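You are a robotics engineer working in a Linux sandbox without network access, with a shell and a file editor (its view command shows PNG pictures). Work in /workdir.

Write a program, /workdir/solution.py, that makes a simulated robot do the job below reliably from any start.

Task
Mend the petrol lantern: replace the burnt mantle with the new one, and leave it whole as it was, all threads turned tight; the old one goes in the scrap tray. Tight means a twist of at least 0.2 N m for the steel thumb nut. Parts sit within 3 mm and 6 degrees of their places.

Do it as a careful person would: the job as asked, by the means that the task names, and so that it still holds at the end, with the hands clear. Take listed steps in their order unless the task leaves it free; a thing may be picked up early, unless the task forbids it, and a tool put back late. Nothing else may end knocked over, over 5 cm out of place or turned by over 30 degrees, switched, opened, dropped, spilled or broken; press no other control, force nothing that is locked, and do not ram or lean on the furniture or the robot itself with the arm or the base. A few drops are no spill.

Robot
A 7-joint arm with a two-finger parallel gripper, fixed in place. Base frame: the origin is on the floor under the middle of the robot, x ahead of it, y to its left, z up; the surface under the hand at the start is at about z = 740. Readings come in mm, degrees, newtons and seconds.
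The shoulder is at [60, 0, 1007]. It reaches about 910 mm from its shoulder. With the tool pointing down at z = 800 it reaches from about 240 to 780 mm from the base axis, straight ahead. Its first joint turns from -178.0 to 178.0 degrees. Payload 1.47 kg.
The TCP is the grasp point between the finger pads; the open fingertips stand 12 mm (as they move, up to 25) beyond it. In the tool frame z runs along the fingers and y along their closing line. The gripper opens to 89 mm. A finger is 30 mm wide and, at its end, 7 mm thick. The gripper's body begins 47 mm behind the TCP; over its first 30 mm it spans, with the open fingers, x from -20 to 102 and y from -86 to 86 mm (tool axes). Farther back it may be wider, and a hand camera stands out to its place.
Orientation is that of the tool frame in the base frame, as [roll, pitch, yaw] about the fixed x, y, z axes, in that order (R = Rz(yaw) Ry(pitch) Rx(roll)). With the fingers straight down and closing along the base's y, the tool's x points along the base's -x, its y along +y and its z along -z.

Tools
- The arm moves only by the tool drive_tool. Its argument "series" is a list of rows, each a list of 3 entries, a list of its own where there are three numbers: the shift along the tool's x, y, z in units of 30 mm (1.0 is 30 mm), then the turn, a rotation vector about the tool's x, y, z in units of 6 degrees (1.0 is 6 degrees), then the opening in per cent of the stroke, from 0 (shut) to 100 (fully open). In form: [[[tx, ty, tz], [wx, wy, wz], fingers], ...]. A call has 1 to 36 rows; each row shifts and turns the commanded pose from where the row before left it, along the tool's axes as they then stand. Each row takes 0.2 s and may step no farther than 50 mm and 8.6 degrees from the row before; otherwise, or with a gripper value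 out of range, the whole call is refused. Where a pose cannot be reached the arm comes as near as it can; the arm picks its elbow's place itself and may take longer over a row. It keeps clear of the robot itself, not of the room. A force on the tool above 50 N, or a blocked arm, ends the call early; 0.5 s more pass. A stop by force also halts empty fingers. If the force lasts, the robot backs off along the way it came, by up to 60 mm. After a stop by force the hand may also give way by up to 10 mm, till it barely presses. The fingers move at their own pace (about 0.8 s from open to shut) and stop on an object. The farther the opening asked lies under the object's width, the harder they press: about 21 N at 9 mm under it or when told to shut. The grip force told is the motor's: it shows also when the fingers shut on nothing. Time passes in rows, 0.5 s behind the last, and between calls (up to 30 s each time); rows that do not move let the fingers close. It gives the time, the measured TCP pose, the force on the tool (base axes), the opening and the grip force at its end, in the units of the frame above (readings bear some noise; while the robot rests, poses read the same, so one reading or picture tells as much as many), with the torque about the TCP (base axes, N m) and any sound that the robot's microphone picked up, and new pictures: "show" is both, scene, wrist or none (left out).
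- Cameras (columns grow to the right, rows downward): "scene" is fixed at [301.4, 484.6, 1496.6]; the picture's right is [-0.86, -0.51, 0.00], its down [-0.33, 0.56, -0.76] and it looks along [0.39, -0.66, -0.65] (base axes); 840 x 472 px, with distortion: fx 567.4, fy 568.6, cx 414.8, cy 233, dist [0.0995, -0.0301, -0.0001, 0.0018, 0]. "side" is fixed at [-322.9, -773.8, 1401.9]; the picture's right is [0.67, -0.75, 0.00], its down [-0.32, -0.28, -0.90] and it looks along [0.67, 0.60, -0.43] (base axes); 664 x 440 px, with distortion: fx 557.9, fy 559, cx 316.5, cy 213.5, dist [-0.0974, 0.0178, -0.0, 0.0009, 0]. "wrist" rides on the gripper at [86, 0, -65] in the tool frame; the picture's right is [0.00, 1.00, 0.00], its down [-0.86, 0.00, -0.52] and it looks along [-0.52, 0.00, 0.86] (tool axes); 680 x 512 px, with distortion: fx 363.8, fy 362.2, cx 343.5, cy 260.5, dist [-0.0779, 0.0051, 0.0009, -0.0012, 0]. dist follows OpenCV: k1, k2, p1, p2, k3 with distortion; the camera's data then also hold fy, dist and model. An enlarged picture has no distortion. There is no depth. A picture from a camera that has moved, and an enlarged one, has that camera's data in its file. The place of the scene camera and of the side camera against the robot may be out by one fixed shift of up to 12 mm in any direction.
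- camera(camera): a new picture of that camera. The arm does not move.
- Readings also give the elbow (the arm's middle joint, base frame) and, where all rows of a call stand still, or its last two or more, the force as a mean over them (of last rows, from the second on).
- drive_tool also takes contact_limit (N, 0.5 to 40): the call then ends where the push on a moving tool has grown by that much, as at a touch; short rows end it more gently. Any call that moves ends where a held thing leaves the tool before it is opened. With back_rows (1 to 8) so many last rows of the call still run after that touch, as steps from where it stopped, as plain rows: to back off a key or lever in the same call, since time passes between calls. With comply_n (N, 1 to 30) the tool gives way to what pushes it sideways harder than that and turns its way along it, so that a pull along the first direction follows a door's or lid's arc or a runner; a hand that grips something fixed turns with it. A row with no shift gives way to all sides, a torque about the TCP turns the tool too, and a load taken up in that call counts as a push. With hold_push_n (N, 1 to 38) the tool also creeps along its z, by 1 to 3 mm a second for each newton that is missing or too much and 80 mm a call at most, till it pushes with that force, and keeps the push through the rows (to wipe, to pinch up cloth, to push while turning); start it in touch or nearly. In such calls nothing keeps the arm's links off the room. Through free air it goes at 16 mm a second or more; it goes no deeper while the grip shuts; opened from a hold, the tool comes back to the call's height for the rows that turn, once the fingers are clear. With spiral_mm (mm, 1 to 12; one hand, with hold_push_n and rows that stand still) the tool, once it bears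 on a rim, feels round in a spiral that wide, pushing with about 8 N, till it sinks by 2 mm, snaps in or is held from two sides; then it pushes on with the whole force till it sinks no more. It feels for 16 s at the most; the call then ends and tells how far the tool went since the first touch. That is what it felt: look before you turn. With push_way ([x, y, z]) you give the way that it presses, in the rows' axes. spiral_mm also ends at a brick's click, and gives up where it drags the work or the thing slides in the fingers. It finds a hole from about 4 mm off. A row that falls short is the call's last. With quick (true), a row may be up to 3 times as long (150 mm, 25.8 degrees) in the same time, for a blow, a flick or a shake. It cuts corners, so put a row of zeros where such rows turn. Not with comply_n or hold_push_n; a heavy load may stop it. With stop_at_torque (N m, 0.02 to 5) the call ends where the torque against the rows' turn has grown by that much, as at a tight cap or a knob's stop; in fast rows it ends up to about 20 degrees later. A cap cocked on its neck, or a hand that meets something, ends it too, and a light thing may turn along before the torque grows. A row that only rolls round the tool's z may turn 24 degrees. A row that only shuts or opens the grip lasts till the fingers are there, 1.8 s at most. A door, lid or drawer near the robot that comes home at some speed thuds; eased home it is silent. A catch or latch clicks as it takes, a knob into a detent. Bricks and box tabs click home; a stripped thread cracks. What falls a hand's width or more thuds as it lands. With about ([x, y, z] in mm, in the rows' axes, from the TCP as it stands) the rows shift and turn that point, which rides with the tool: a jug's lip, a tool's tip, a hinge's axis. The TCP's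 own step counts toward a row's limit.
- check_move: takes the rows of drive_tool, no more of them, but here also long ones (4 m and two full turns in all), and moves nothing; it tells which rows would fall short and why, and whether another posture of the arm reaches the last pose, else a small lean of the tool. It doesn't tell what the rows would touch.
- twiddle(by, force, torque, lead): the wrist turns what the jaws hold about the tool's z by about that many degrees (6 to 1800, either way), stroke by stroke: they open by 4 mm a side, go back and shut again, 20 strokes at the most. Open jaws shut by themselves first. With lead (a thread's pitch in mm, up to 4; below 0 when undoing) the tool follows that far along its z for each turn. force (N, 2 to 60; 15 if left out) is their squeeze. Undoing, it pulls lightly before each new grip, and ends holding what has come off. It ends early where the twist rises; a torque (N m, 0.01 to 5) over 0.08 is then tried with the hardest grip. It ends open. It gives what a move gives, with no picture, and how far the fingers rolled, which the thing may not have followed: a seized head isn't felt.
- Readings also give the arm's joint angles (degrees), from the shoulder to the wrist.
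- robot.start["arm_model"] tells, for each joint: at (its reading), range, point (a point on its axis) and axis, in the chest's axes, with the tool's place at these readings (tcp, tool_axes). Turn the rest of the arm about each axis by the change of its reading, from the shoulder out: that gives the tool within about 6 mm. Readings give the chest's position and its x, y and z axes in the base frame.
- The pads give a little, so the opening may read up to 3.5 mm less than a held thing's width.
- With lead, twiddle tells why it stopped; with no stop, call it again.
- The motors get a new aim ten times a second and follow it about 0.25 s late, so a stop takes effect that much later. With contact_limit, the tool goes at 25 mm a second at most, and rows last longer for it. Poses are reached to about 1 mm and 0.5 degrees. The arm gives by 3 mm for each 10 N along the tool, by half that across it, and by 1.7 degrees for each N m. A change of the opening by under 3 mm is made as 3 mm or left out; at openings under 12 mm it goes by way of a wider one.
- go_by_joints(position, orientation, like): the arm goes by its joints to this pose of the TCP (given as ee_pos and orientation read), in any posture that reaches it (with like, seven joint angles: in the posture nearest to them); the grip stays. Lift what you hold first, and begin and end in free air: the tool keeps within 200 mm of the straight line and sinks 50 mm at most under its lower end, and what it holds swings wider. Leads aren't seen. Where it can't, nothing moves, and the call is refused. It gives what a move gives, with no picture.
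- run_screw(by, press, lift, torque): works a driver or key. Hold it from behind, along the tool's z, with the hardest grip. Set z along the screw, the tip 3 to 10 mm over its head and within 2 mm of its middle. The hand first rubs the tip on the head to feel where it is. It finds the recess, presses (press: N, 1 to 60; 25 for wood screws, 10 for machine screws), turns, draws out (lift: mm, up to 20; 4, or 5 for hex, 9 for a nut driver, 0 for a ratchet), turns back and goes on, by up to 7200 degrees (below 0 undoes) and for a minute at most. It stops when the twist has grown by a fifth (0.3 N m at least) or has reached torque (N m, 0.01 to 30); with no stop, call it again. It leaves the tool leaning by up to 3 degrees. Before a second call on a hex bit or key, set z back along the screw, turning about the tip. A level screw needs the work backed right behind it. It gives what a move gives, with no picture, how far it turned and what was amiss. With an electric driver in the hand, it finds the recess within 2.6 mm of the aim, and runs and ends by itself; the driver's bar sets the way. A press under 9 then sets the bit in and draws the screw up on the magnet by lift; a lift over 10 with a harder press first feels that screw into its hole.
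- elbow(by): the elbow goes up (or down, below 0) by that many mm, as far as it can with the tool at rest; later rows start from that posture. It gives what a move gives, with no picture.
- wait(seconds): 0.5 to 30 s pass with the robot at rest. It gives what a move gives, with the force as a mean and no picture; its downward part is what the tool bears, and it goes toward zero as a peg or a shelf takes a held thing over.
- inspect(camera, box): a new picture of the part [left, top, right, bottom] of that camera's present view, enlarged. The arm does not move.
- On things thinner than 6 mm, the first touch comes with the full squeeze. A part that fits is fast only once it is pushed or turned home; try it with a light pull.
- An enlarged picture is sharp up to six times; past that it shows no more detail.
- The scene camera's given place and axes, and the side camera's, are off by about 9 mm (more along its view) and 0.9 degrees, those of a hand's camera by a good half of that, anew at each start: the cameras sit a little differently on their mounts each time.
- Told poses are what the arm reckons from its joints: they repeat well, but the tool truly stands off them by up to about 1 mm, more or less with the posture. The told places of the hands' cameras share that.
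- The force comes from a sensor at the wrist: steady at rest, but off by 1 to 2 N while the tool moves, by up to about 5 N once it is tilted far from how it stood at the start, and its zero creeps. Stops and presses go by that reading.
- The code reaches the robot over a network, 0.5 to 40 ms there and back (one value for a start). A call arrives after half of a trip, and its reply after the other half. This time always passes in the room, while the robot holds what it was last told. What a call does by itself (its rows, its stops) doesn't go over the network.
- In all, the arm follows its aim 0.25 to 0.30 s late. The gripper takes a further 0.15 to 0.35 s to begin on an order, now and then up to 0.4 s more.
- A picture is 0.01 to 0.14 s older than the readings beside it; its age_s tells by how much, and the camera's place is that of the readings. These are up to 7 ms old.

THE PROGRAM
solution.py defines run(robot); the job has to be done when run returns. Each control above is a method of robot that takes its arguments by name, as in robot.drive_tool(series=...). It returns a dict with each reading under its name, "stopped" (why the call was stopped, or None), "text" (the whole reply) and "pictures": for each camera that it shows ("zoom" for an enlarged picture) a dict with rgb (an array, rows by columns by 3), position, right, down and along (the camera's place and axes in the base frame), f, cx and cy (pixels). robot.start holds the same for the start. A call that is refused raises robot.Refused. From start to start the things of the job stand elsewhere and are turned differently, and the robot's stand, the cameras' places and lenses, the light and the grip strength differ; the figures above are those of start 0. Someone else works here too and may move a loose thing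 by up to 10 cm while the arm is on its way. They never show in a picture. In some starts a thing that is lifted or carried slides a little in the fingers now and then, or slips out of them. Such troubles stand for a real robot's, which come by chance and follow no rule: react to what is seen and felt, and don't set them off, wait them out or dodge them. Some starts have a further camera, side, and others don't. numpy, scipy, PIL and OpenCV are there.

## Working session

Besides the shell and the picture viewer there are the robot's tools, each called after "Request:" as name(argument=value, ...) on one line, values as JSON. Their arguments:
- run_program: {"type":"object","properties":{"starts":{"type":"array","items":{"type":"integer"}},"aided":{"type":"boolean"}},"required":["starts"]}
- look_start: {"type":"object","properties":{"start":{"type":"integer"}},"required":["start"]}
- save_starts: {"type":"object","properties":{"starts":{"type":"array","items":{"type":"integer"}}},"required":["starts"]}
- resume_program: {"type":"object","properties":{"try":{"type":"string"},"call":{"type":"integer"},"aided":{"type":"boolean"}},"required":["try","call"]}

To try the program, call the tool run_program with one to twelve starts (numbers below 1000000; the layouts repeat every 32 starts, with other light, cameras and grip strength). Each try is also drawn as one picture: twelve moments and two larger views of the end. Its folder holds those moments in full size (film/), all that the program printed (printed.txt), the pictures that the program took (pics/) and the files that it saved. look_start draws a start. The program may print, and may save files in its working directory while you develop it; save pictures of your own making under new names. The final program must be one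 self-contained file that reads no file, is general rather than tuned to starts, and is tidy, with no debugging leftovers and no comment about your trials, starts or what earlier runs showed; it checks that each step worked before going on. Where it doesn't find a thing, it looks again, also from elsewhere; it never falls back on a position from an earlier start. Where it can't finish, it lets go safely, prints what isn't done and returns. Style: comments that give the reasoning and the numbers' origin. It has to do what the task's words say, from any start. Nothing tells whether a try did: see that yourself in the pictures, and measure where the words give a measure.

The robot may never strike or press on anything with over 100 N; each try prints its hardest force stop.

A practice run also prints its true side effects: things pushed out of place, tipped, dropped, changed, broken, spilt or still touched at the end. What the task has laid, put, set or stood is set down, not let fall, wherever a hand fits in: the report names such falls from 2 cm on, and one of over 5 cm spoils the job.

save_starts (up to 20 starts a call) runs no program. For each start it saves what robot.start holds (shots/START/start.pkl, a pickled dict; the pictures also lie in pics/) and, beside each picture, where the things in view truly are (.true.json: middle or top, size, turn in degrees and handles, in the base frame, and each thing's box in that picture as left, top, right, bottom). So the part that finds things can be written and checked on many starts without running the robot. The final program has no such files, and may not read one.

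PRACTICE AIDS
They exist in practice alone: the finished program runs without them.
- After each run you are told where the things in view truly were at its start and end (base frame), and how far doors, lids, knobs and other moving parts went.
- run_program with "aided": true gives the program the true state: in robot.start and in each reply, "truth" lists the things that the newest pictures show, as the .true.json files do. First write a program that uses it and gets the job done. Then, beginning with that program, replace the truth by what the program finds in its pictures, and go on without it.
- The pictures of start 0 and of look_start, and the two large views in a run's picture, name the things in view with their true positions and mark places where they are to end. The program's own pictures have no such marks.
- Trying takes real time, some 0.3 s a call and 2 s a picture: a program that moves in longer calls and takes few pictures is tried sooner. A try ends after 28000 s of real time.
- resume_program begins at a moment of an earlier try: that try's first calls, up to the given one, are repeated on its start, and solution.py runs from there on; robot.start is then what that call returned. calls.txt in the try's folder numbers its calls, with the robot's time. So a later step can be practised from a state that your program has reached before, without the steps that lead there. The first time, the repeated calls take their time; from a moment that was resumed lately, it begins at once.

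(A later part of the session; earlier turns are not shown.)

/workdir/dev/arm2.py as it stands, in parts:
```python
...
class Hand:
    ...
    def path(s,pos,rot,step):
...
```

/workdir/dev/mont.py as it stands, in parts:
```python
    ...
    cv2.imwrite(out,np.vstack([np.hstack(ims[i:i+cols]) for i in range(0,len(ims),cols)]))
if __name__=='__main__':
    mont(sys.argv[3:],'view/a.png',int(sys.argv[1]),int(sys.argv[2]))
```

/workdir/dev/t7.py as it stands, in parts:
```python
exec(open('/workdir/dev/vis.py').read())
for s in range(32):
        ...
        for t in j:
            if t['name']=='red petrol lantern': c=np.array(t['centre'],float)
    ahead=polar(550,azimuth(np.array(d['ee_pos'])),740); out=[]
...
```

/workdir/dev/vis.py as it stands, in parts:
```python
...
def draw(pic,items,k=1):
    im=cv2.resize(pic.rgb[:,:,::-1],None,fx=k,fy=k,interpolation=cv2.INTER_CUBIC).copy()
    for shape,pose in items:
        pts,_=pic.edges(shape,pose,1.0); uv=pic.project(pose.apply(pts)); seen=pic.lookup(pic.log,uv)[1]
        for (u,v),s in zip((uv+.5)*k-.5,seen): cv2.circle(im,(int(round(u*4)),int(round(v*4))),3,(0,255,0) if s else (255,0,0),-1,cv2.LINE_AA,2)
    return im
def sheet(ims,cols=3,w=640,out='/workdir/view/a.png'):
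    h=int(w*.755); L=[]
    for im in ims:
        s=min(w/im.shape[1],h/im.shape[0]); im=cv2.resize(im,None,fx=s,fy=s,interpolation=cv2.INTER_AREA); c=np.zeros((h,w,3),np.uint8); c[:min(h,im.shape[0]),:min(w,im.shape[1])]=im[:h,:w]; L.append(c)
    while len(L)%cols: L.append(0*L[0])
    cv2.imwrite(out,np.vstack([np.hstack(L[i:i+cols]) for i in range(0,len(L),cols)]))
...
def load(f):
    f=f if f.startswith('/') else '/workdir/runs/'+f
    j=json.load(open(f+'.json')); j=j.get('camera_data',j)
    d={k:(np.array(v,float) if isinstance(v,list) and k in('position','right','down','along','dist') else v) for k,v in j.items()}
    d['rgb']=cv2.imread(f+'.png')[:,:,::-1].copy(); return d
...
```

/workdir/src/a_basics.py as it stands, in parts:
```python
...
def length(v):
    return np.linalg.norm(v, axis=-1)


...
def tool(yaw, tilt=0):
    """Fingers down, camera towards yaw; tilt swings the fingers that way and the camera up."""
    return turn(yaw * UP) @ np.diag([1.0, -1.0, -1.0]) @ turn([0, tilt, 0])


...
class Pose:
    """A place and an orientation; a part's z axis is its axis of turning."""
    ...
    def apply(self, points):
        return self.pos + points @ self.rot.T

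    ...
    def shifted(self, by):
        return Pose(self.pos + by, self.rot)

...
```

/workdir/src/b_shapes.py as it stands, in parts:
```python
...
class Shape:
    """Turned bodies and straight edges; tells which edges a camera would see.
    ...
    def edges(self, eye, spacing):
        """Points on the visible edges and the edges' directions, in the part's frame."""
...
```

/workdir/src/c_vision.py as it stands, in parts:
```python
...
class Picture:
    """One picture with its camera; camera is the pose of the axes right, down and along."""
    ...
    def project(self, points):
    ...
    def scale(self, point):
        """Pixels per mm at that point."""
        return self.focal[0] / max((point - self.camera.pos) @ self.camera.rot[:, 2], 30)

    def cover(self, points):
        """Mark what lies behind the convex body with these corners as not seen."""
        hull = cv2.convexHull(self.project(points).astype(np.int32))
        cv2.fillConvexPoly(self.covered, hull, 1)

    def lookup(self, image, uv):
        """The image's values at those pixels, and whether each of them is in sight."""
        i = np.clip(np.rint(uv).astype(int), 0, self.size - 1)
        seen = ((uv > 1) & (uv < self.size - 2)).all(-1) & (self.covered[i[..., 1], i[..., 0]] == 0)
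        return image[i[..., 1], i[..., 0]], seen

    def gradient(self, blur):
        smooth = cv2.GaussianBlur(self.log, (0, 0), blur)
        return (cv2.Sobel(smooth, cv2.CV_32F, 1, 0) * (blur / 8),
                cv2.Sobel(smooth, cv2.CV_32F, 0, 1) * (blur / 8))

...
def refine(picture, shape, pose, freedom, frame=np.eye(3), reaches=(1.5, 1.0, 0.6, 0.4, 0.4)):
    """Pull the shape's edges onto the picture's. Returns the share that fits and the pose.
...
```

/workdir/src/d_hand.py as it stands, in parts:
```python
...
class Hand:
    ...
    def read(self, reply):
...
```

View /workdir/runs/016_start3/film.png

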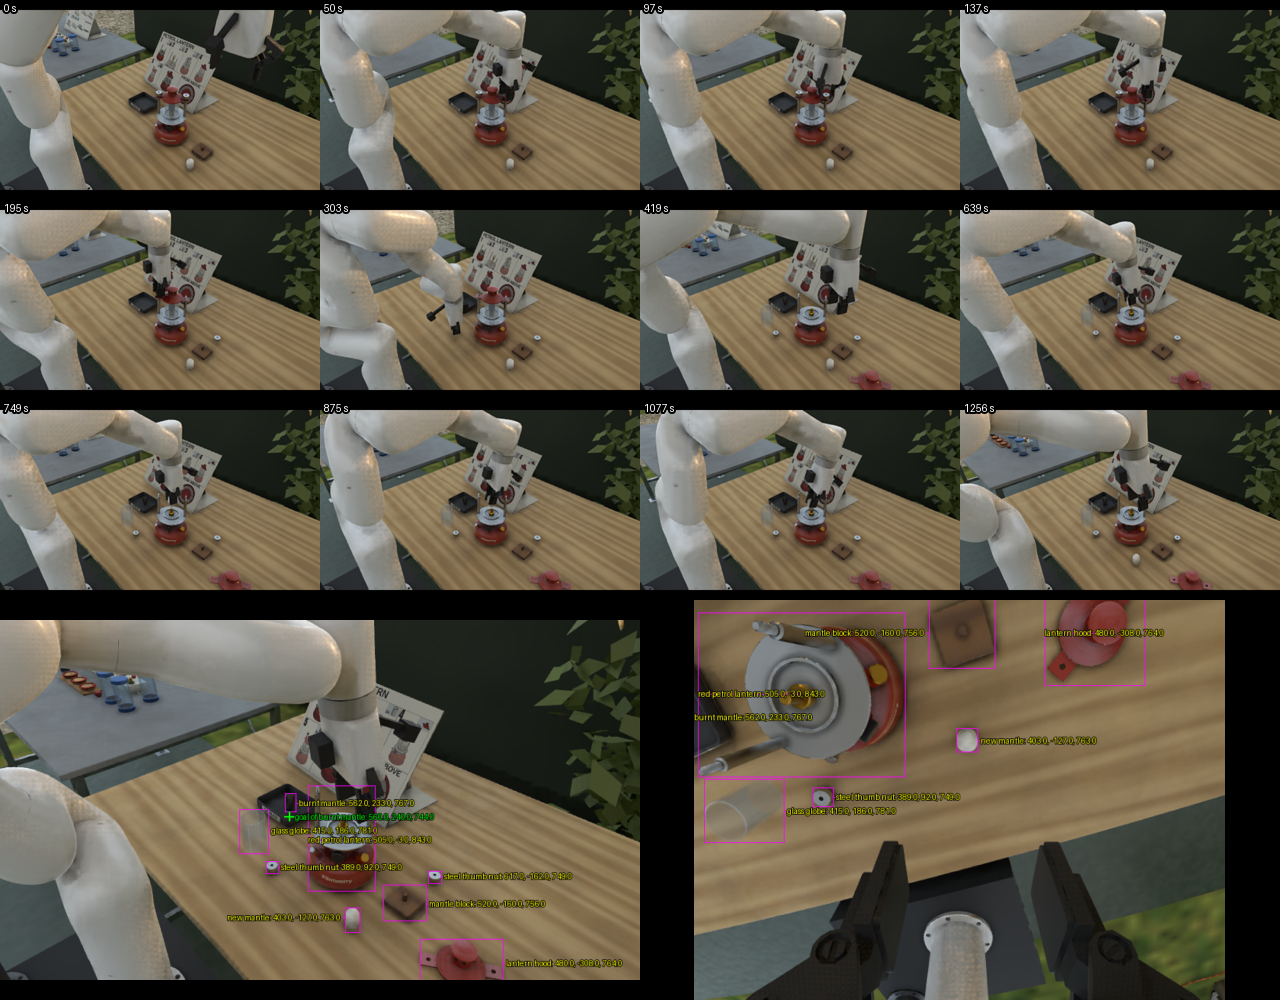

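```bash
cd /workdir && awk '$1>=380 && $1<=450' runs/016_start3/trace.txt | cut -c1-260 | sed 's/red petrol //'
```

```text
 381.1    drive<move<rise 6  [415.2, 186.1, 1040.0] [-179.9, -0.1, -19.7] F [-0.1, -0.1, 0.2] M -0.01 w 46.4 q [20, -15, 6, 121, 2, 74, 46]   
 381.1 TRUTH [('lantern', [506.0, -3.0, 843.0], -55.0, 0), ('new mantle', [425.0, -176.0, 763.0], 68.0, 0), ('globe', [415.0, 186.0, 781.0], -55.0, 0), ('hood', [480.0, -308.0, 764.0], -55.0, 0), ('nut', [389.0, 92.0, 749.0], 146.0, 0), ('nut', [617.0, -162.0,
 383.1    drive<move<travel 7  [506.3, -3.5, 1039.7] [179.8, 0.2, -19.6] F [-0.1, 0.1, 0.1] M 0.0 w 46.4 q [9, -6, -9, 112, -1, 75, 20]   
 383.1 TRUTH [('lantern', [506.0, -3.0, 843.0], -55.0, 0), ('new mantle', [425.0, -176.0, 763.0], 68.0, 0), ('globe', [415.0, 186.0, 781.0], -55.0, 0), ('hood', [480.0, -308.0, 764.0], -55.0, 0), ('nut', [389.0, 92.0, 749.0], 146.0, 0), ('nut', [617.0, -162.0,
 384.5    drive<move<travel 4  [505.9, -2.2, 947.3] [-179.8, 0.0, -19.5] F [-0.1, 0.6, 0.1] M 0.0 w 46.4 q [9, -3, -9, 124, 0, 59, 20]   
 384.5 TRUTH [('lantern', [506.0, -3.0, 843.0], -55.0, 0), ('new mantle', [425.0, -176.0, 763.0], 68.0, 0), ('globe', [415.0, 186.0, 781.0], -55.0, 0), ('hood', [480.0, -308.0, 764.0], -55.0, 0), ('nut', [389.0, 92.0, 749.0], 146.0, 0), ('nut', [617.0, -162.0,
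 384.5 TRUTH [('lantern', [506.0, -3.0, 843.0], -55.0, 0), ('new mantle', [425.0, -176.0, 763.0], 68.0, 0), ('globe', [415.0, 186.0, 781.0], -55.0, 0), ('hood', [480.0, -308.0, 764.0], -55.0, 0), ('nut', [389.0, 92.0, 749.0], 146.0, 0), ('nut', [617.0, -162.0,
 384.5 PICTURE 18 reach_into_lantern<lift_off<scrap_burnt_mantle
 384.5 FIT 18 LANTERN 0.62 [505.87  -2.73 739.72] yaw 125.5 lean 0.0 match<sight_lantern<reach_into_lantern
 387.4    drive<move<reach_into_lantern 10 {'contact_limit': 4} [505.5, -2.8, 903.8] [-179.8, 0.0, -19.5] F [0.0, 0.1, 0.5] M -0.01 w 46.4 q [9, 0, -9, 128, 0, 52, 19]   
 387.4 TRUTH [('lantern', [506.0, -3.0, 843.0], -55.0, 0), ('new mantle', [425.0, -176.0, 763.0], 68.0, 0), ('globe', [415.0, 186.0, 781.0], -55.0, 0), ('hood', [480.0, -308.0, 764.0], -55.0, 0), ('nut', [389.0, 92.0, 749.0], 146.0, 0), ('nut', [617.0, -162.0,
 388.4    drive<move<settle 2  [505.7, -2.6, 902.7] [179.7, 0.2, -19.5] F [-0.2, 0.3, 0.3] M -0.01 w 46.4 q [9, 0, -9, 128, 0, 52, 19]   
 388.4 TRUTH [('lantern', [506.0, -3.0, 843.0], -55.0, 0), ('new mantle', [425.0, -176.0, 763.0], 68.0, 0), ('globe', [415.0, 186.0, 781.0], -55.0, 0), ('hood', [480.0, -308.0, 764.0], -55.0, 0), ('nut', [389.0, 92.0, 749.0], 146.0, 0), ('nut', [617.0, -162.0,
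 389.4    drive<move<settle 2  [505.6, -2.8, 902.8] [-179.8, 0.0, -19.5] F [0.0, 0.2, 0.3] M -0.01 w 46.4 q [9, 0, -9, 128, 0, 52, 19]   
 389.4 TRUTH [('lantern', [506.0, -3.0, 843.0], -55.0, 0), ('new mantle', [425.0, -176.0, 763.0], 68.0, 0), ('globe', [415.0, 186.0, 781.0], -55.0, 0), ('hood', [480.0, -308.0, 764.0], -55.0, 0), ('nut', [389.0, 92.0, 749.0], 146.0, 0), ('nut', [617.0, -162.0,
 390.8    drive<grip<close_on 1  [505.6, -2.8, 902.8] [-179.8, 0.0, -19.5] F [-0.2, 0.3, 0.5] M -0.01 w 25.6 q [9, 0, -9, 128, 0, 52, 19]   
 390.8 TRUTH [('lantern', [506.0, -3.0, 843.0], -55.0, 0), ('new mantle', [425.0, -176.0, 763.0], 68.0, 0), ('globe', [415.0, 186.0, 781.0], -55.0, 0), ('hood', [480.0, -308.0, 764.0], -55.0, 0), ('nut', [389.0, 92.0, 749.0], 146.0, 0), ('nut', [617.0, -162.0,
 393.6    drive<shift<lift_out 11 {'contact_limit': 12} [506.1, -3.2, 927.2] [-179.8, 0.0, -19.5] F [-0.2, -0.2, 0.2] M -0.01 w 25.6 q [8, -2, -9, 126, 0, 56, 19]   
 393.6 TRUTH [('lantern', [506.0, -3.0, 843.0], -55.0, 0), ('new mantle', [425.0, -176.0, 763.0], 68.0, 0), ('globe', [415.0, 186.0, 781.0], -55.0, 0), ('hood', [480.0, -308.0, 764.0], -55.0, 0), ('nut', [389.0, 92.0, 749.0], 146.0, 0), ('nut', [617.0, -162.0,
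 394.8    drive<shift<lift_out 3  [506.1, -3.2, 945.4] [-179.8, 0.0, -19.5] F [-0.3, 0.0, 0.3] M -0.01 w 25.6 q [8, -3, -9, 124, 0, 59, 19]   
 394.8 TRUTH [('lantern', [506.0, -3.0, 843.0], -55.0, 0), ('new mantle', [425.0, -176.0, 763.0], 68.0, 0), ('globe', [415.0, 186.0, 781.0], -55.0, 0), ('hood', [480.0, -308.0, 764.0], -55.0, 0), ('nut', [389.0, 92.0, 749.0], 146.0, 0), ('nut', [617.0, -162.0,
 394.8 CHOOSE burnt mantle 4.9 of it dislike 0.0 [560.57 233.61 787.8 ] rel 105 tilt 0 scrap_burnt_mantle
 396.2    drive<move<rise 4  [505.2, -2.4, 1040.3] [-179.8, 0.0, -19.5] F [0.2, 0.2, 0.3] M 0.0 w 25.6 q [8, -7, -8, 112, -1, 74, 20]   
 396.2 TRUTH [('lantern', [506.0, -3.0, 843.0], -55.0, 0), ('new mantle', [425.0, -176.0, 763.0], 68.0, 0), ('globe', [415.0, 186.0, 781.0], -55.0, 0), ('hood', [480.0, -308.0, 764.0], -55.0, 0), ('nut', [389.0, 92.0, 749.0], 146.0, 0), ('nut', [617.0, -162.0,
 400.8    drive<move<travel 20  [561.8, 233.5, 1038.5] [-179.7, 0.3, 130.3] F [0.1, 0.0, 0.3] M -0.01 w 25.6 q [19, 15, 7, 86, -2, 79, -104]   
 400.8 TRUTH [('lantern', [506.0, -3.0, 843.0], -55.0, 0), ('new mantle', [425.0, -176.0, 763.0], 68.0, 0), ('globe', [415.0, 186.0, 781.0], -55.0, 0), ('hood', [480.0, -308.0, 764.0], -55.0, 0), ('nut', [389.0, 92.0, 749.0], 146.0, 0), ('nut', [617.0, -162.0,
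 402.8    drive<move<travel 7  [560.5, 234.1, 837.9] [-179.7, 0.0, 130.7] F [-0.1, -0.1, 0.0] M -0.01 w 25.6 q [21, 24, 4, 107, -3, 49, -104]   
 402.8 TRUTH [('lantern', [506.0, -3.0, 843.0], -55.0, 0), ('new mantle', [425.0, -176.0, 763.0], 68.0, 0), ('globe', [415.0, 186.0, 781.0], -55.0, 0), ('hood', [480.0, -308.0, 764.0], -55.0, 0), ('nut', [389.0, 92.0, 749.0], 146.0, 0), ('nut', [617.0, -162.0,
 402.8 TRUTH [('lantern', [506.0, -3.0, 843.0], -55.0, 0), ('new mantle', [425.0, -176.0, 763.0], 68.0, 0), ('globe', [415.0, 186.0, 781.0], -55.0, 0), ('hood', [480.0, -308.0, 764.0], -55.0, 0), ('nut', [389.0, 92.0, 749.0], 146.0, 0), ('nut', [617.0, -162.0,
 402.8 PICTURE 19 scrap_burnt_mantle
 405.2    drive<move<set_down 9 {'contact_limit': 4} [560.7, 233.6, 801.8] [-179.7, 0.1, 130.3] F [-0.1, 0.1, 0.1] M -0.01 w 25.6 q [21, 28, 4, 108, -3, 44, -103]   
 405.2 TRUTH [('lantern', [506.0, -3.0, 843.0], -55.0, 0), ('new mantle', [425.0, -176.0, 763.0], 68.0, 0), ('globe', [415.0, 186.0, 781.0], -55.0, 0), ('hood', [480.0, -308.0, 764.0], -55.0, 0), ('nut', [389.0, 92.0, 749.0], 146.0, 0), ('nut', [617.0, -162.0,
 408.8    drive<shift<lower 18 {'contact_limit': 3} [561.2, 233.5, 787.8] [-179.7, 0.1, 130.3] F [0.0, -0.1, 0.8] M 0.0 w 25.6 q [21, 30, 4, 108, -3, 43, -103] stopped in row 15: the force on the tool changed by as much as was ask  
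 408.8 TRUTH [('lantern', [506.0, -3.0, 843.0], -55.0, 0), ('new mantle', [425.0, -176.0, 763.0], 68.0, 0), ('globe', [415.0, 186.0, 781.0], -55.0, 0), ('hood', [480.0, -308.0, 764.0], -55.0, 0), ('nut', [389.0, 92.0, 749.0], 146.0, 0), ('nut', [617.0, -162.0,
 410.1    drive<grip<release 1  [561.2, 233.5, 787.9] [-179.7, 0.1, 130.3] F [0.0, -0.1, 0.5] M 0.0 w 46.4 q [21, 30, 4, 108, -3, 43, -103]   
 410.1 TRUTH [('lantern', [506.0, -3.0, 843.0], -55.0, 0), ('new mantle', [425.0, -176.0, 763.0], 68.0, 0), ('globe', [415.0, 186.0, 781.0], -55.0, 0), ('hood', [480.0, -308.0, 764.0], -55.0, 0), ('nut', [389.0, 92.0, 749.0], 146.0, 0), ('nut', [617.0, -162.0,
 411.7    drive<move<set_down 5  [561.3, 233.2, 838.0] [-179.8, 0.1, 130.3] F [0.4, -0.1, 0.6] M -0.01 w 46.4 q [20, 24, 5, 107, -3, 49, -103]   
 411.7 TRUTH [('lantern', [506.0, -3.0, 843.0], -55.0, 0), ('new mantle', [425.0, -176.0, 763.0], 68.0, 0), ('globe', [415.0, 186.0, 781.0], -55.0, 0), ('hood', [480.0, -308.0, 764.0], -55.0, 0), ('nut', [389.0, 92.0, 749.0], 146.0, 0), ('nut', [617.0, -162.0,
 411.7 CHOOSE new mantle 0.0 of it dislike 0.0 [ 424.82 -175.85  784.03] rel 2 tilt 0 take_from_table<put_on
 413.7    drive<move<rise 7  [560.7, 232.4, 1039.9] [180.0, -0.1, 130.2] F [0.1, 0.1, 0.4] M 0.0 w 46.4 q [19, 15, 7, 86, -2, 79, -104]   
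 413.7 TRUTH [('lantern', [506.0, -3.0, 843.0], -55.0, 0), ('new mantle', [425.0, -176.0, 763.0], 68.0, 0), ('globe', [415.0, 186.0, 781.0], -55.0, 0), ('hood', [480.0, -308.0, 764.0], -55.0, 0), ('nut', [389.0, 92.0, 749.0], 146.0, 0), ('nut', [617.0, -162.0,
 414.5    drive<grip<take_from_table 1  [560.7, 232.4, 1039.9] [180.0, -0.1, 130.2] F [0.0, 0.2, 0.4] M 0.0 w 46.4 q [19, 15, 7, 86, -2, 79, -104]   
 414.5 TRUTH [('lantern', [506.0, -3.0, 843.0], -55.0, 0), ('new mantle', [425.0, -176.0, 763.0], 68.0, 0), ('globe', [415.0, 186.0, 781.0], -55.0, 0), ('hood', [480.0, -308.0, 764.0], -55.0, 0), ('nut', [389.0, 92.0, 749.0], 146.0, 0), ('nut', [617.0, -162.0,
 419.3    drive<move<travel 21  [426.2, -176.4, 1040.1] [-179.9, 0.1, -23.9] F [0.1, 0.1, 0.4] M -0.01 w 46.4 q [-11, -14, -13, 120, -3, 75, 1]   
 419.3 TRUTH [('lantern', [506.0, -3.0, 843.0], -55.0, 0), ('new mantle', [425.0, -176.0, 763.0], 68.0, 0), ('globe', [415.0, 186.0, 781.0], -55.0, 0), ('hood', [480.0, -308.0, 764.0], -55.0, 0), ('nut', [389.0, 92.0, 749.0], 146.0, 0), ('nut', [617.0, -162.0,
 421.3    drive<move<travel 7  [424.9, -176.2, 834.2] [179.9, 0.0, -23.8] F [-0.2, -0.2, 0.2] M -0.01 w 46.4 q [-11, 0, -15, 141, 0, 39, -2]   
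 421.3 TRUTH [('lantern', [506.0, -3.0, 843.0], -55.0, 0), ('new mantle', [425.0, -176.0, 763.0], 68.0, 0), ('globe', [415.0, 186.0, 781.0], -55.0, 0), ('hood', [480.0, -308.0, 764.0], -55.0, 0), ('nut', [389.0, 92.0, 749.0], 146.0, 0), ('nut', [617.0, -162.0,
 421.3 TRUTH [('lantern', [506.0, -3.0, 843.0], -55.0, 0), ('new mantle', [425.0, -176.0, 763.0], 68.0, 0), ('globe', [415.0, 186.0, 781.0], -55.0, 0), ('hood', [480.0, -308.0, 764.0], -55.0, 0), ('nut', [389.0, 92.0, 749.0], 146.0, 0), ('nut', [617.0, -162.0,
 421.3 PICTURE 20 take_from_table<put_on
 421.3 FIT 20 MANTLE 0.65 [ 425.12 -176.11  739.99] yaw 0.0 lean 0.0 match<find_on_table<take_from_table
 421.3 FIT 20 MANTLE 0.38 [ 387.14 -165.97  753.  ] yaw -11.3 lean 90.0 match<find_on_table<take_from_table
 424.9    drive<move<take_from_table 12 {'contact_limit': 4} [425.3, -176.5, 783.9] [179.9, -0.1, -24.3] F [0.0, 0.1, 0.5] M 0.0 w 46.4 q [-11, 8, -14, 142, 4, 30, -4]   
 424.9 TRUTH [('lantern', [506.0, -3.0, 843.0], -55.0, 0), ('new mantle', [425.0, -176.0, 763.0], 68.0, 0), ('globe', [415.0, 186.0, 781.0], -55.0, 0), ('hood', [480.0, -308.0, 764.0], -55.0, 0), ('nut', [389.0, 92.0, 749.0], 146.0, 0), ('nut', [617.0, -162.0,
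 424.9 TRUTH [('lantern', [506.0, -3.0, 843.0], -55.0, 0), ('new mantle', [425.0, -176.0, 763.0], 68.0, 0), ('globe', [415.0, 186.0, 781.0], -55.0, 0), ('hood', [480.0, -308.0, 764.0], -55.0, 0), ('nut', [389.0, 92.0, 749.0], 146.0, 0), ('nut', [617.0, -162.0,
 424.9 PICTURE 21 take_from_table<put_on
 424.9 FIT 21 MANTLE 0.69 [ 425.69 -176.14  739.95] yaw 0.0 lean 0.0 match<find_on_table<take_from_table
 424.9 FIT 21 MANTLE 0.30 [ 400.77 -158.58  753.01] yaw -35.8 lean 90.0 match<find_on_table<take_from_table
 426.3    drive<move<settle 2  [425.9, -175.8, 783.8] [179.9, -0.1, -23.8] F [-0.1, 0.0, 0.4] M -0.01 w 46.4 q [-11, 8, -14, 142, 4, 30, -5]   
 426.3 TRUTH [('lantern', [506.0, -3.0, 843.0], -55.0, 0), ('new mantle', [425.0, -176.0, 763.0], 68.0, 0), ('globe', [415.0, 186.0, 781.0], -55.0, 0), ('hood', [480.0, -308.0, 764.0], -55.0, 0), ('nut', [389.0, 92.0, 749.0], 146.0, 0), ('nut', [617.0, -162.0,
 427.3    drive<move<settle 2  [425.0, -176.7, 784.1] [179.9, -0.1, -23.8] F [-0.1, 0.1, 0.4] M 0.0 w 46.4 q [-11, 8, -14, 142, 4, 30, -5]   
 427.3 TRUTH [('lantern', [506.0, -3.0, 843.0], -55.0, 0), ('new mantle', [425.0, -176.0, 763.0], 68.0, 0), ('globe', [415.0, 186.0, 781.0], -55.0, 0), ('hood', [480.0, -308.0, 764.0], -55.0, 0), ('nut', [389.0, 92.0, 749.0], 146.0, 0), ('nut', [617.0, -162.0,
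 428.3    drive<move<settle 2  [426.2, -175.7, 783.8] [-179.9, 0.4, -24.4] F [-0.3, 0.2, 0.7] M -0.01 w 46.4 q [-11, 8, -14, 142, 4, 30, -4]   
 428.3 TRUTH [('lantern', [506.0, -3.0, 843.0], -55.0, 0), ('new mantle', [425.0, -176.0, 763.0], 68.0, 0), ('globe', [415.0, 186.0, 781.0], -55.0, 0), ('hood', [480.0, -308.0, 764.0], -55.0, 0), ('nut', [389.0, 92.0, 749.0], 146.0, 0), ('nut', [617.0, -162.0,
 429.3    drive<move<settle 2  [425.7, -175.9, 783.9] [-179.6, -0.2, -23.8] F [-0.2, 0.0, 0.4] M -0.01 w 46.4 q [-12, 8, -14, 142, 5, 30, -6]   
 429.3 TRUTH [('lantern', [506.0, -3.0, 843.0], -55.0, 0), ('new mantle', [425.0, -176.0, 763.0], 68.0, 0), ('globe', [415.0, 186.0, 781.0], -55.0, 0), ('hood', [480.0, -308.0, 764.0], -55.0, 0), ('nut', [389.0, 92.0, 749.0], 146.0, 0), ('nut', [617.0, -162.0,
 430.7    drive<grip<close_on 1  [425.7, -175.9, 783.9] [-179.6, -0.2, -23.8] F [-0.1, 0.2, 0.5] M -0.01 w 26.0 q [-12, 8, -14, 142, 5, 30, -6]   
 430.7 TRUTH [('lantern', [506.0, -3.0, 843.0], -55.0, 0), ('new mantle', [425.0, -176.0, 763.0], 68.0, 0), ('globe', [415.0, 186.0, 781.0], -55.0, 0), ('hood', [480.0, -308.0, 764.0], -55.0, 0), ('nut', [389.0, 92.0, 749.0], 146.0, 0), ('nut', [617.0, -162.0,
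 430.7 TRUTH [('lantern', [506.0, -3.0, 843.0], -55.0, 0), ('new mantle', [425.0, -176.0, 763.0], 68.0, 0), ('globe', [415.0, 186.0, 781.0], -55.0, 0), ('hood', [480.0, -308.0, 764.0], -55.0, 0), ('nut', [389.0, 92.0, 749.0], 146.0, 0), ('nut', [617.0, -162.0,
 430.7 PICTURE 22 measure_grasp<take_from_table<put_on
 430.7 FIT 22 MANTLE 0.66 [ 425.91 -175.68  739.96] yaw 0.0 lean 0.0 match<measure_grasp<take_from_table
 432.6    drive<shift<take_from_table 6  [425.4, -175.6, 834.4] [-179.6, -0.2, -23.8] F [0.2, 0.1, 0.0] M -0.01 w 26.0 q [-11, 0, -15, 141, 1, 38, -3]   
 432.6 TRUTH [('lantern', [506.0, -3.0, 843.0], -55.0, 0), ('new mantle', [425.0, -175.0, 813.0], 68.0, 0), ('globe', [415.0, 186.0, 781.0], -55.0, 0), ('hood', [480.0, -308.0, 764.0], -55.0, 0), ('nut', [389.0, 92.0, 749.0], 146.0, 0), ('nut', [617.0, -162.0,
 434.6    drive<move<rise 7  [424.9, -175.3, 1040.4] [-179.6, -0.2, -23.9] F [-0.2, 0.0, 0.4] M 0.0 w 26.0 q [-11, -15, -13, 120, -3, 74, 1]   
 434.6 TRUTH [('lantern', [506.0, -3.0, 843.0], -55.0, 0), ('new mantle', [424.0, -175.0, 1019.0], 68.0, 0), ('globe', [415.0, 186.0, 781.0], -55.0, 0), ('hood', [480.0, -308.0, 764.0], -55.0, 0), ('nut', [389.0, 92.0, 749.0], 146.0, 0), ('nut', [617.0, -162.0
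 436.4    drive<move<travel 6  [506.2, -2.5, 1038.2] [-179.7, -0.4, -19.4] F [0.0, 0.2, 0.2] M 0.0 w 26.0 q [-1, -7, 1, 113, 0, 74, 19]   
 436.4 TRUTH [('lantern', [506.0, -3.0, 843.0], -55.0, 0), ('new mantle', [506.0, -2.0, 1017.0], 72.0, 0), ('globe', [415.0, 186.0, 781.0], -55.0, 0), ('hood', [480.0, -308.0, 764.0], -55.0, 0), ('nut', [389.0, 92.0, 749.0], 146.0, 0), ('nut', [617.0, -162.0, 
 437.7    drive<move<travel 4  [505.2, -3.6, 945.2] [-179.8, 0.0, -19.4] F [-0.3, -0.2, 0.2] M 0.0 w 26.0 q [-1, -3, 1, 124, 0, 59, 19]   
 437.7 TRUTH [('lantern', [506.0, -3.0, 843.0], -55.0, 0), ('new mantle', [504.0, -3.0, 924.0], 72.0, 0), ('globe', [415.0, 186.0, 781.0], -55.0, 0), ('hood', [480.0, -308.0, 764.0], -55.0, 0), ('nut', [389.0, 92.0, 749.0], 146.0, 0), ('nut', [617.0, -162.0, 7
 437.7 TRUTH [('lantern', [506.0, -3.0, 843.0], -55.0, 0), ('new mantle', [504.0, -3.0, 924.0], 72.0, 0), ('globe', [415.0, 186.0, 781.0], -55.0, 0), ('hood', [480.0, -308.0, 764.0], -55.0, 0), ('nut', [389.0, 92.0, 749.0], 146.0, 0), ('nut', [617.0, -162.0, 7
 437.7 PICTURE 23 insert<put_on
 437.7 FIT 23 MANTLE 0.38 [505.19  -3.45 901.26] yaw 4.4 lean 0.3 measure_held<insert<put_on
 437.7 FIT 23 MANTLE 0.64 [508.61  -4.63 909.21] yaw 4.6 lean 6.9 match<measure_held<insert
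 437.7 FIT 23 LANTERN 0.51 [505.29  -2.91 739.97] yaw 126.0 lean 0.0 match<sight_lantern<insert
 439.3    drive<move<settle 2  [498.2, -0.5, 936.3] [-179.5, -7.0, -19.4] F [0.2, -0.1, 0.2] M -0.01 w 26.0 q [-1, -9, 2, 133, -2, 48, 21]   
 439.3 TRUTH [('lantern', [506.0, -3.0, 843.0], -55.0, 0), ('new mantle', [500.0, -1.0, 916.0], 73.0, 7), ('globe', [415.0, 186.0, 781.0], -55.0, 0), ('hood', [480.0, -308.0, 764.0], -55.0, 0), ('nut', [389.0, 92.0, 749.0], 146.0, 0), ('nut', [617.0, -162.0, 7
 440.9    drive<move<insert 5 {'contact_limit': 4} [498.0, -0.6, 923.9] [-179.6, -6.8, -18.9] F [-0.3, -0.3, 1.1] M -0.01 w 26.0 q [-1, -8, 2, 134, -2, 46, 21] stopped in row 5: the force on the tool changed by as much as was aske  
 440.9 TRUTH [('lantern', [506.0, -3.0, 843.0], -55.0, 0), ('new mantle', [499.0, -1.0, 903.0], 73.0, 7), ('globe', [415.0, 186.0, 781.0], -55.0, 0), ('hood', [480.0, -308.0, 764.0], -55.0, 0), ('nut', [389.0, 92.0, 749.0], 146.0, 0), ('nut', [617.0, -162.0, 7
 442.1    drive<move<insert 3  [498.0, -0.4, 936.0] [-179.5, -6.9, -18.9] F [-0.1, -0.3, 0.2] M 0.0 w 26.0 q [-1, -8, 2, 133, -2, 48, 21]   
 442.1 TRUTH [('lantern', [506.0, -3.0, 843.0], -55.0, 0), ('new mantle', [500.0, -1.0, 915.0], 73.0, 7), ('globe', [415.0, 186.0, 781.0], -55.0, 0), ('hood', [480.0, -308.0, 764.0], -55.0, 0), ('nut', [389.0, 92.0, 749.0], 146.0, 0), ('nut', [617.0, -162.0, 7
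 442.1 TRUTH [('lantern', [506.0, -3.0, 843.0], -55.0, 0), ('new mantle', [500.0, -1.0, 915.0], 73.0, 7), ('globe', [415.0, 186.0, 781.0], -55.0, 0), ('hood', [480.0, -308.0, 764.0], -55.0, 0), ('nut', [389.0, 92.0, 749.0], 146.0, 0), ('nut', [617.0, -162.0, 7
 442.1 PICTURE 24 insert<put_on
 442.1 FIT 24 MANTLE 0.59 [505.55  -2.61 900.7 ] yaw 5.0 lean 0.1 measure_held<insert<put_on
 442.1 FIT 24 MANTLE 0.65 [490.18   2.66 889.22] yaw 7.4 lean 25.5 match<measure_held<insert
 442.1 FIT 24 LANTERN 0.54 [505.72  -2.31 740.06] yaw 125.4 lean 0.0 match<sight_lantern<insert
 444.2    drive<move<insert 5 {'contact_limit': 4} [497.9, -0.3, 923.6] [-179.5, -6.9, -19.5] F [-0.4, 0.3, 1.1] M -0.01 w 26.0 q [-1, -8, 2, 135, -2, 46, 22] stopped in row 5: the force on the tool changed by as much as was aske  
 444.2 TRUTH [('lantern', [506.0, -3.0, 843.0], -55.0, 0), ('new mantle', [499.0, -1.0, 903.0], 72.0, 7), ('globe', [415.0, 186.0, 781.0], -55.0, 0), ('hood', [480.0, -308.0, 764.0], -55.0, 0), ('nut', [389.0, 92.0, 749.0], 146.0, 0), ('nut', [617.0, -162.0, 7
 445.4    drive<move<insert 3  [498.7, 0.6, 936.2] [-179.5, -7.0, -19.5] F [-0.3, 0.1, 0.2] M -0.01 w 26.0 q [-1, -8, 2, 133, -2, 48, 22]   
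 445.4 TRUTH [('lantern', [506.0, -3.0, 843.0], -55.0, 0), ('new mantle', [500.0, 0.0, 916.0], 72.0, 7), ('globe', [415.0, 186.0, 781.0], -55.0, 0), ('hood', [480.0, -308.0, 764.0], -55.0, 0), ('nut', [389.0, 92.0, 749.0], 146.0, 0), ('nut', [617.0, -162.0, 74
 445.4 TRUTH [('lantern', [506.0, -3.0, 843.0], -55.0, 0), ('new mantle', [500.0, 0.0, 916.0], 72.0, 7), ('globe', [415.0, 186.0, 781.0], -55.0, 0), ('hood', [480.0, -308.0, 764.0], -55.0, 0), ('nut', [389.0, 92.0, 749.0], 146.0, 0), ('nut', [617.0, -162.0, 74
 445.4 PICTURE 25 insert<put_on
 445.4 FIT 25 MANTLE 0.53 [506.29  -1.72 900.91] yaw 4.4 lean 0.1 measure_held<insert<put_on
 445.4 FIT 25 MANTLE 0.56 [505.77  -1.42 899.44] yaw 4.4 lean 0.9 match<measure_held<insert
 445.4 FIT 25 LANTERN 0.53 [505.8   -2.27 740.05] yaw 125.4 lean 0.0 match<sight_lantern<insert
 447.7    drive<move<insert 5 {'contact_limit': 4} [499.7, -1.0, 922.2] [-179.5, -7.0, -19.5] F [0.8, -0.4, 0.5] M 0.0 w 26.0 q [-1, -7, 2, 134, -2, 46, 22] stopped in row 5: the force on the tool changed by as much as was aske  
 447.7 TRUTH [('lantern', [506.0, -3.0, 843.0], -55.0, 0), ('new mantle', [502.0, -1.0, 901.0], 72.0, 7), ('globe', [415.0, 186.0, 781.0], -55.0, 0), ('hood', [480.0, -308.0, 764.0], -55.0, 0), ('nut', [389.0, 92.0, 749.0], 146.0, 0), ('nut', [617.0, -162.0, 7
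 448.9    drive<move<insert 3  [499.4, 0.1, 936.6] [-179.5, -6.9, -19.5] F [-0.1, 0.0, 0.6] M -0.01 w 26.0 q [-1, -8, 2, 133, -2, 48, 22]   
 448.9 TRUTH [('lantern', [506.0, -3.0, 843.0], -55.0, 0), ('new mantle', [501.0, 0.0, 916.0], 72.0, 7), ('globe', [415.0, 186.0, 781.0], -55.0, 0), ('hood', [480.0, -308.0, 764.0], -55.0, 0), ('nut', [389.0, 92.0, 749.0], 146.0, 0), ('nut', [617.0, -162.0, 74
 448.9 TRUTH [('lantern', [506.0, -3.0, 843.0], -55.0, 0), ('new mantle', [501.0, 0.0, 916.0], 72.0, 7), ('globe', [415.0, 186.0, 781.0], -55.0, 0), ('hood', [480.0, -308.0, 764.0], -55.0, 0), ('nut', [389.0, 92.0, 749.0], 146.0, 0), ('nut', [617.0, -162.0, 74
 448.9 PICTURE 26 insert<put_on
 448.9 FIT 26 MANTLE 0.57 [506.94  -2.2  901.29] yaw 4.4 lean 0.1 measure_held<insert<put_on
 448.9 FIT 26 MANTLE 0.57 [506.63  -1.98 900.17] yaw 4.3 lean 0.7 match<measure_held<insert
 448.9 FIT 26 LANTERN 0.53 [505.5   -2.63 739.95] yaw 125.3 lean 0.0 match<sight_lantern<insert
```

```bash
cd /workdir && ls runs/016_start3/pics | head -12; cat > dev/ov.py <<'EOF'
# overlay of logged fits: python3 dev/ov.py RUN cols n1 n2 ... (n or n:raw)
exec(open('/workdir/dev/vis.py').read())
def files(run):
    fs=sorted(glob.glob(f'/workdir/runs/{run}/pics/*.png'),key=lambda f:int(os.path.basename(f).split('_')[0]))
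    return [f[:-4] for f in fs if not os.path.basename(f).startswith('000') and ('wrist' in f or 'zoom' in f)]
def getlog(run): return pickle.load(open(f'/workdir/runs/{run}/log.pkl','rb'))
def getpic(run,n,log=None):
    log=log or getlog(run); e=next(e for e in log if e[0]=='pic' and e[1]==n)
    p=Picture(load(files(run)[n-1]),Pose(*e[3])@Pose(*e[4]),e[6]); p.tool=Pose(*e[3]); p.width=e[5]; p.who=e[2]; return p
if __name__=='__main__' and len(sys.argv)>2:
    run=sys.argv[1]; log=getlog(run); ims=[]
    for a in sys.argv[3:]:
        n=int(a.split(':')[0]); p=getpic(run,n,log); items=[]
        fits=[e for e in log if e[0]=='fit' and e[1]==n]
        if ':' in a and a.split(':')[1]!='raw': fits=[fits[int(k)] for k in a.split(':')[1].split(',')]
        if a.endswith('raw'): fits=[]
        for e in fits:
            p.camera=Pose(*e[6]); p.covered=np.unpackbits(e[8])[:p.covered.size].reshape(p.covered.shape)
            items.append((Shape(*e[7]),Pose(*e[5])))
        im=draw(p,items); cv2.putText(im,f'{n} '+' '.join(f'{e[2][:3]} {e[4]:.2f}' for e in fits),(5,22),0,.7,(0,255,255),2); ims.append(im)
    c=int(sys.argv[2]); sheet(ims,c,min(960,1800//c))
EOF
python3 dev/ov.py 016_start3 3 18 20:0 21:0 22 23:raw 23:1,2
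```

```text
000_scene.json
000_scene.png
000_side.json
000_side.png
000_wrist.json
000_wrist.png
002_wrist.json
002_wrist.png
005_wrist.json
005_wrist.png
007_wrist.json
007_wrist.png
```

View /workdir/view/a.png

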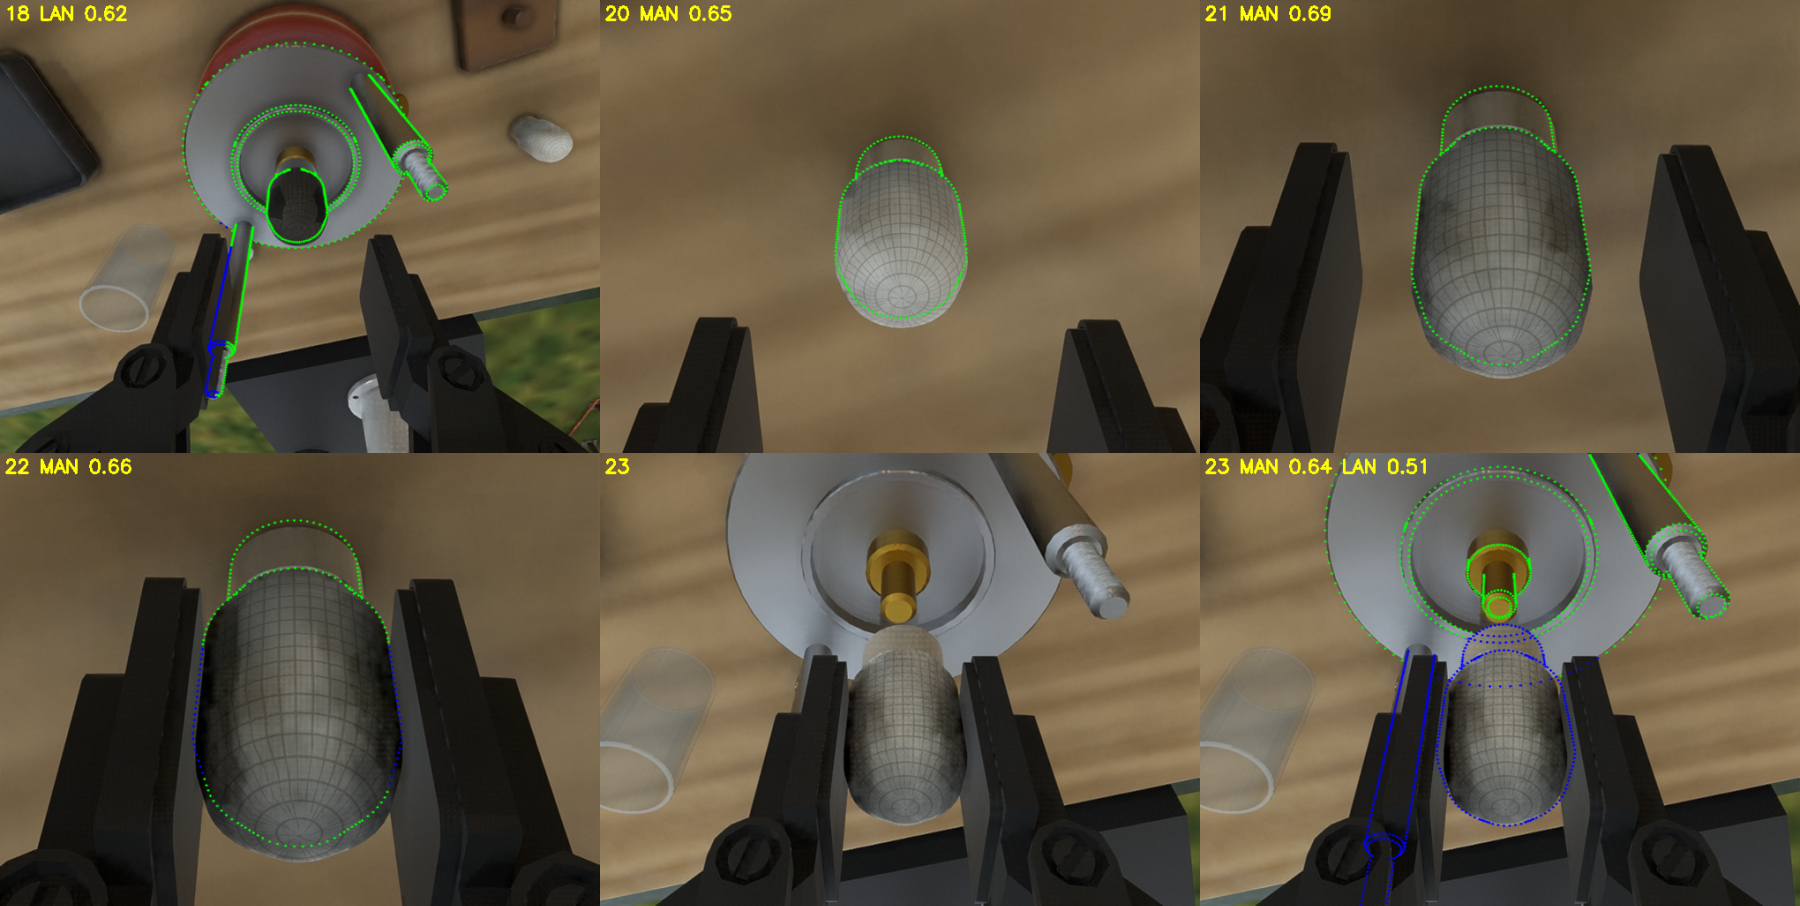

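```bash
cd /workdir && ls runs | tr '\n' ' '; echo; ls runs/014_start50/pics runs/015_start50/pics runs/014_start14/pics 2>/dev/null | tr '\n' ' '; cat > dev/prof.py <<'EOF'
exec(open('/workdir/dev/ov.py').read().split("if __name__")[0])
from scipy.optimize import minimize
def fit_profile(items, build, x0, poses_free=(1,1,0,0,0,0), rounds=((1.5,1.2),(0.8,1.2),(0.5,1.0),(0.4,1.0),(0.3,1.0)), prior=2.0):
    """items: [pic,pose]; build(x)->Shape. Gauss-Newton on nearest-edge distances."""
    x=np.array(x0,float)
    for reach,blur in rounds:
        obs=[]
        for it in items:
            pic,pose=it
            sh,pose=refine(pic,build(x),pose,poses_free,reaches=(reach,reach)); it[1]=pose
            gx,gy=pic.gradient(blur); pts,n=pic.edges(build(x),pose,0.7); uv=pic.project(pose.apply(pts)); ok=pic.lookup(gx,uv)[1]; uv,n=uv[ok],n[ok]
            span=max(reach*pic.scale(pose.pos),2); off=np.linspace(-span,span,41); line=(uv[:,None]+n[:,None]*off[:,None]).astype('f4')
            a,b=(cv2.remap(g,line,None,cv2.INTER_LINEAR) for g in(gx,gy)); ac=length(a*n[:,None,None,0]+b*n[:,None,None,1]); al=length(a*n[:,None,None,1]-b*n[:,None,None,0])
            k=ac.argmax(1); i=np.arange(len(k)); good=(k>0)&(k<40)&(ac[i,k]>2*al[i,k])&(ac[i,k]>.012)
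            obs.append((line[i,k][good],sh))
        from scipy.spatial import cKDTree
        def res(y):
            S=build(y[:len(x)]); out=[]
            for j,((pic,pose),(q,_)) in enumerate(zip(items,obs)):
                p=pose.shifted(np.r_[y[len(x)+2*j:len(x)+2*j+2],0])
                pts,n=pic.edges(S,p,0.5); uv=pic.project(p.apply(pts)); d,i=cKDTree(uv).query(q)
                out.append(((q-uv[i])*n[i]).sum(1)/pic.scale(pose.pos))
            return np.r_[np.concatenate(out)/0.15,(y[:len(x)]-x0)/prior]
        r=least_squares(res,np.r_[x,np.zeros(2*len(items))],loss='cauchy',diff_step=None,x_scale=1,max_nfev=6,jac=lambda y:np.stack([(res(y+.05*e)-res(y-.05*e))/.1 for e in np.eye(len(y))],1))
        x=r.x[:len(x)]
        for j,it in enumerate(items): it[1]=it[1].shifted(np.r_[r.x[len(x)+2*j:len(x)+2*j+2],0])
        print(x,'shares',np.round([o[1] for o in obs],2))
    return x
def fitted(run,n,k=0,log=None):
    log=log or getlog(run); p=getpic(run,n,log); e=[e for e in log if e[0]=='fit' and e[1]==n][k]
    p.camera=Pose(*e[6]); 
    for side in (-1,1):
        for thick,end in ((8,26),(14,9),(40,-14)):
            p.cover(p.tool.apply(np.array(list(itertools.product((-16,16),side*(p.width/2+np.array([0,thick])),(-45,end))),float)))
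    return [p,Pose(*e[5])]
EOF
python3 - <<'EOF'
exec(open('/workdir/dev/prof.py').read())
run='016_start3'; log=getlog(run)
ims=[]
for n in (21,36):
    p,pose=fitted(run,n,0,log); ims.append(p.rgb[:,:,::-1]); print(p.rgb.shape,p.scale(pose.pos))
sheet(ims,2,900)
EOF
```

```text
003_start0 004_start0 005_start0 006_start0 007_start0 008_start0 009_start0 010_start0 011_start0 012_start0 012_start5 012_start9 013_start0 014_start13 014_start14 014_start2 015_start32 015_start33 015_start35 015_start36 015_start37 015_start39 015_start40 015_start41 015_start42 015_start43 015_start50 015_start57 016_start0 016_start3 016_start5 
runs/014_start14/pics: 000_scene.json 000_scene.png 000_side.json 000_side.png 000_wrist.json 000_wrist.png 002_wrist.json 002_wrist.png 005_wrist.json 005_wrist.png 008_zoom.json 008_zoom.png 010_zoom.json 010_zoom.png 013_zoom.json 013_zoom.png 015_zoom.json 015_zoom.png 020_zoom.json 020_zoom.png 022_zoom.json 022_zoom.png  runs/015_start50/pics: 000_scene.json 000_scene.png 000_side.json 000_side.png 000_wrist.json 000_wrist.png 002_wrist.json 002_wrist.png 005_wrist.json 005_wrist.png 007_wrist.json 007_wrist.png 010_zoom.json 010_zoom.png 013_zoom.json 013_zoom.png 015_zoom.json 015_zoom.png 018_zoom.json 018_zoom.png 020_zoom.json 020_zoom.png (513, 680, 3) 6.134041097668515
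(513, 680, 3) 6.0923936486090176
```

```bash
cd /workdir && python3 - <<'EOF'
exec(open('/workdir/dev/prof.py').read())
run='016_start3'; log=getlog(run)
ims=[load('014_start14/pics/022_zoom')['rgb'][:,:,::-1],load('015_start50/pics/020_zoom')['rgb'][:,:,::-1]]
ims+=[getpic(run,n,log).rgb[:,:,::-1] for n in (22,17)]
sheet(ims,2,800)
EOF
```

```text
(no output)
```

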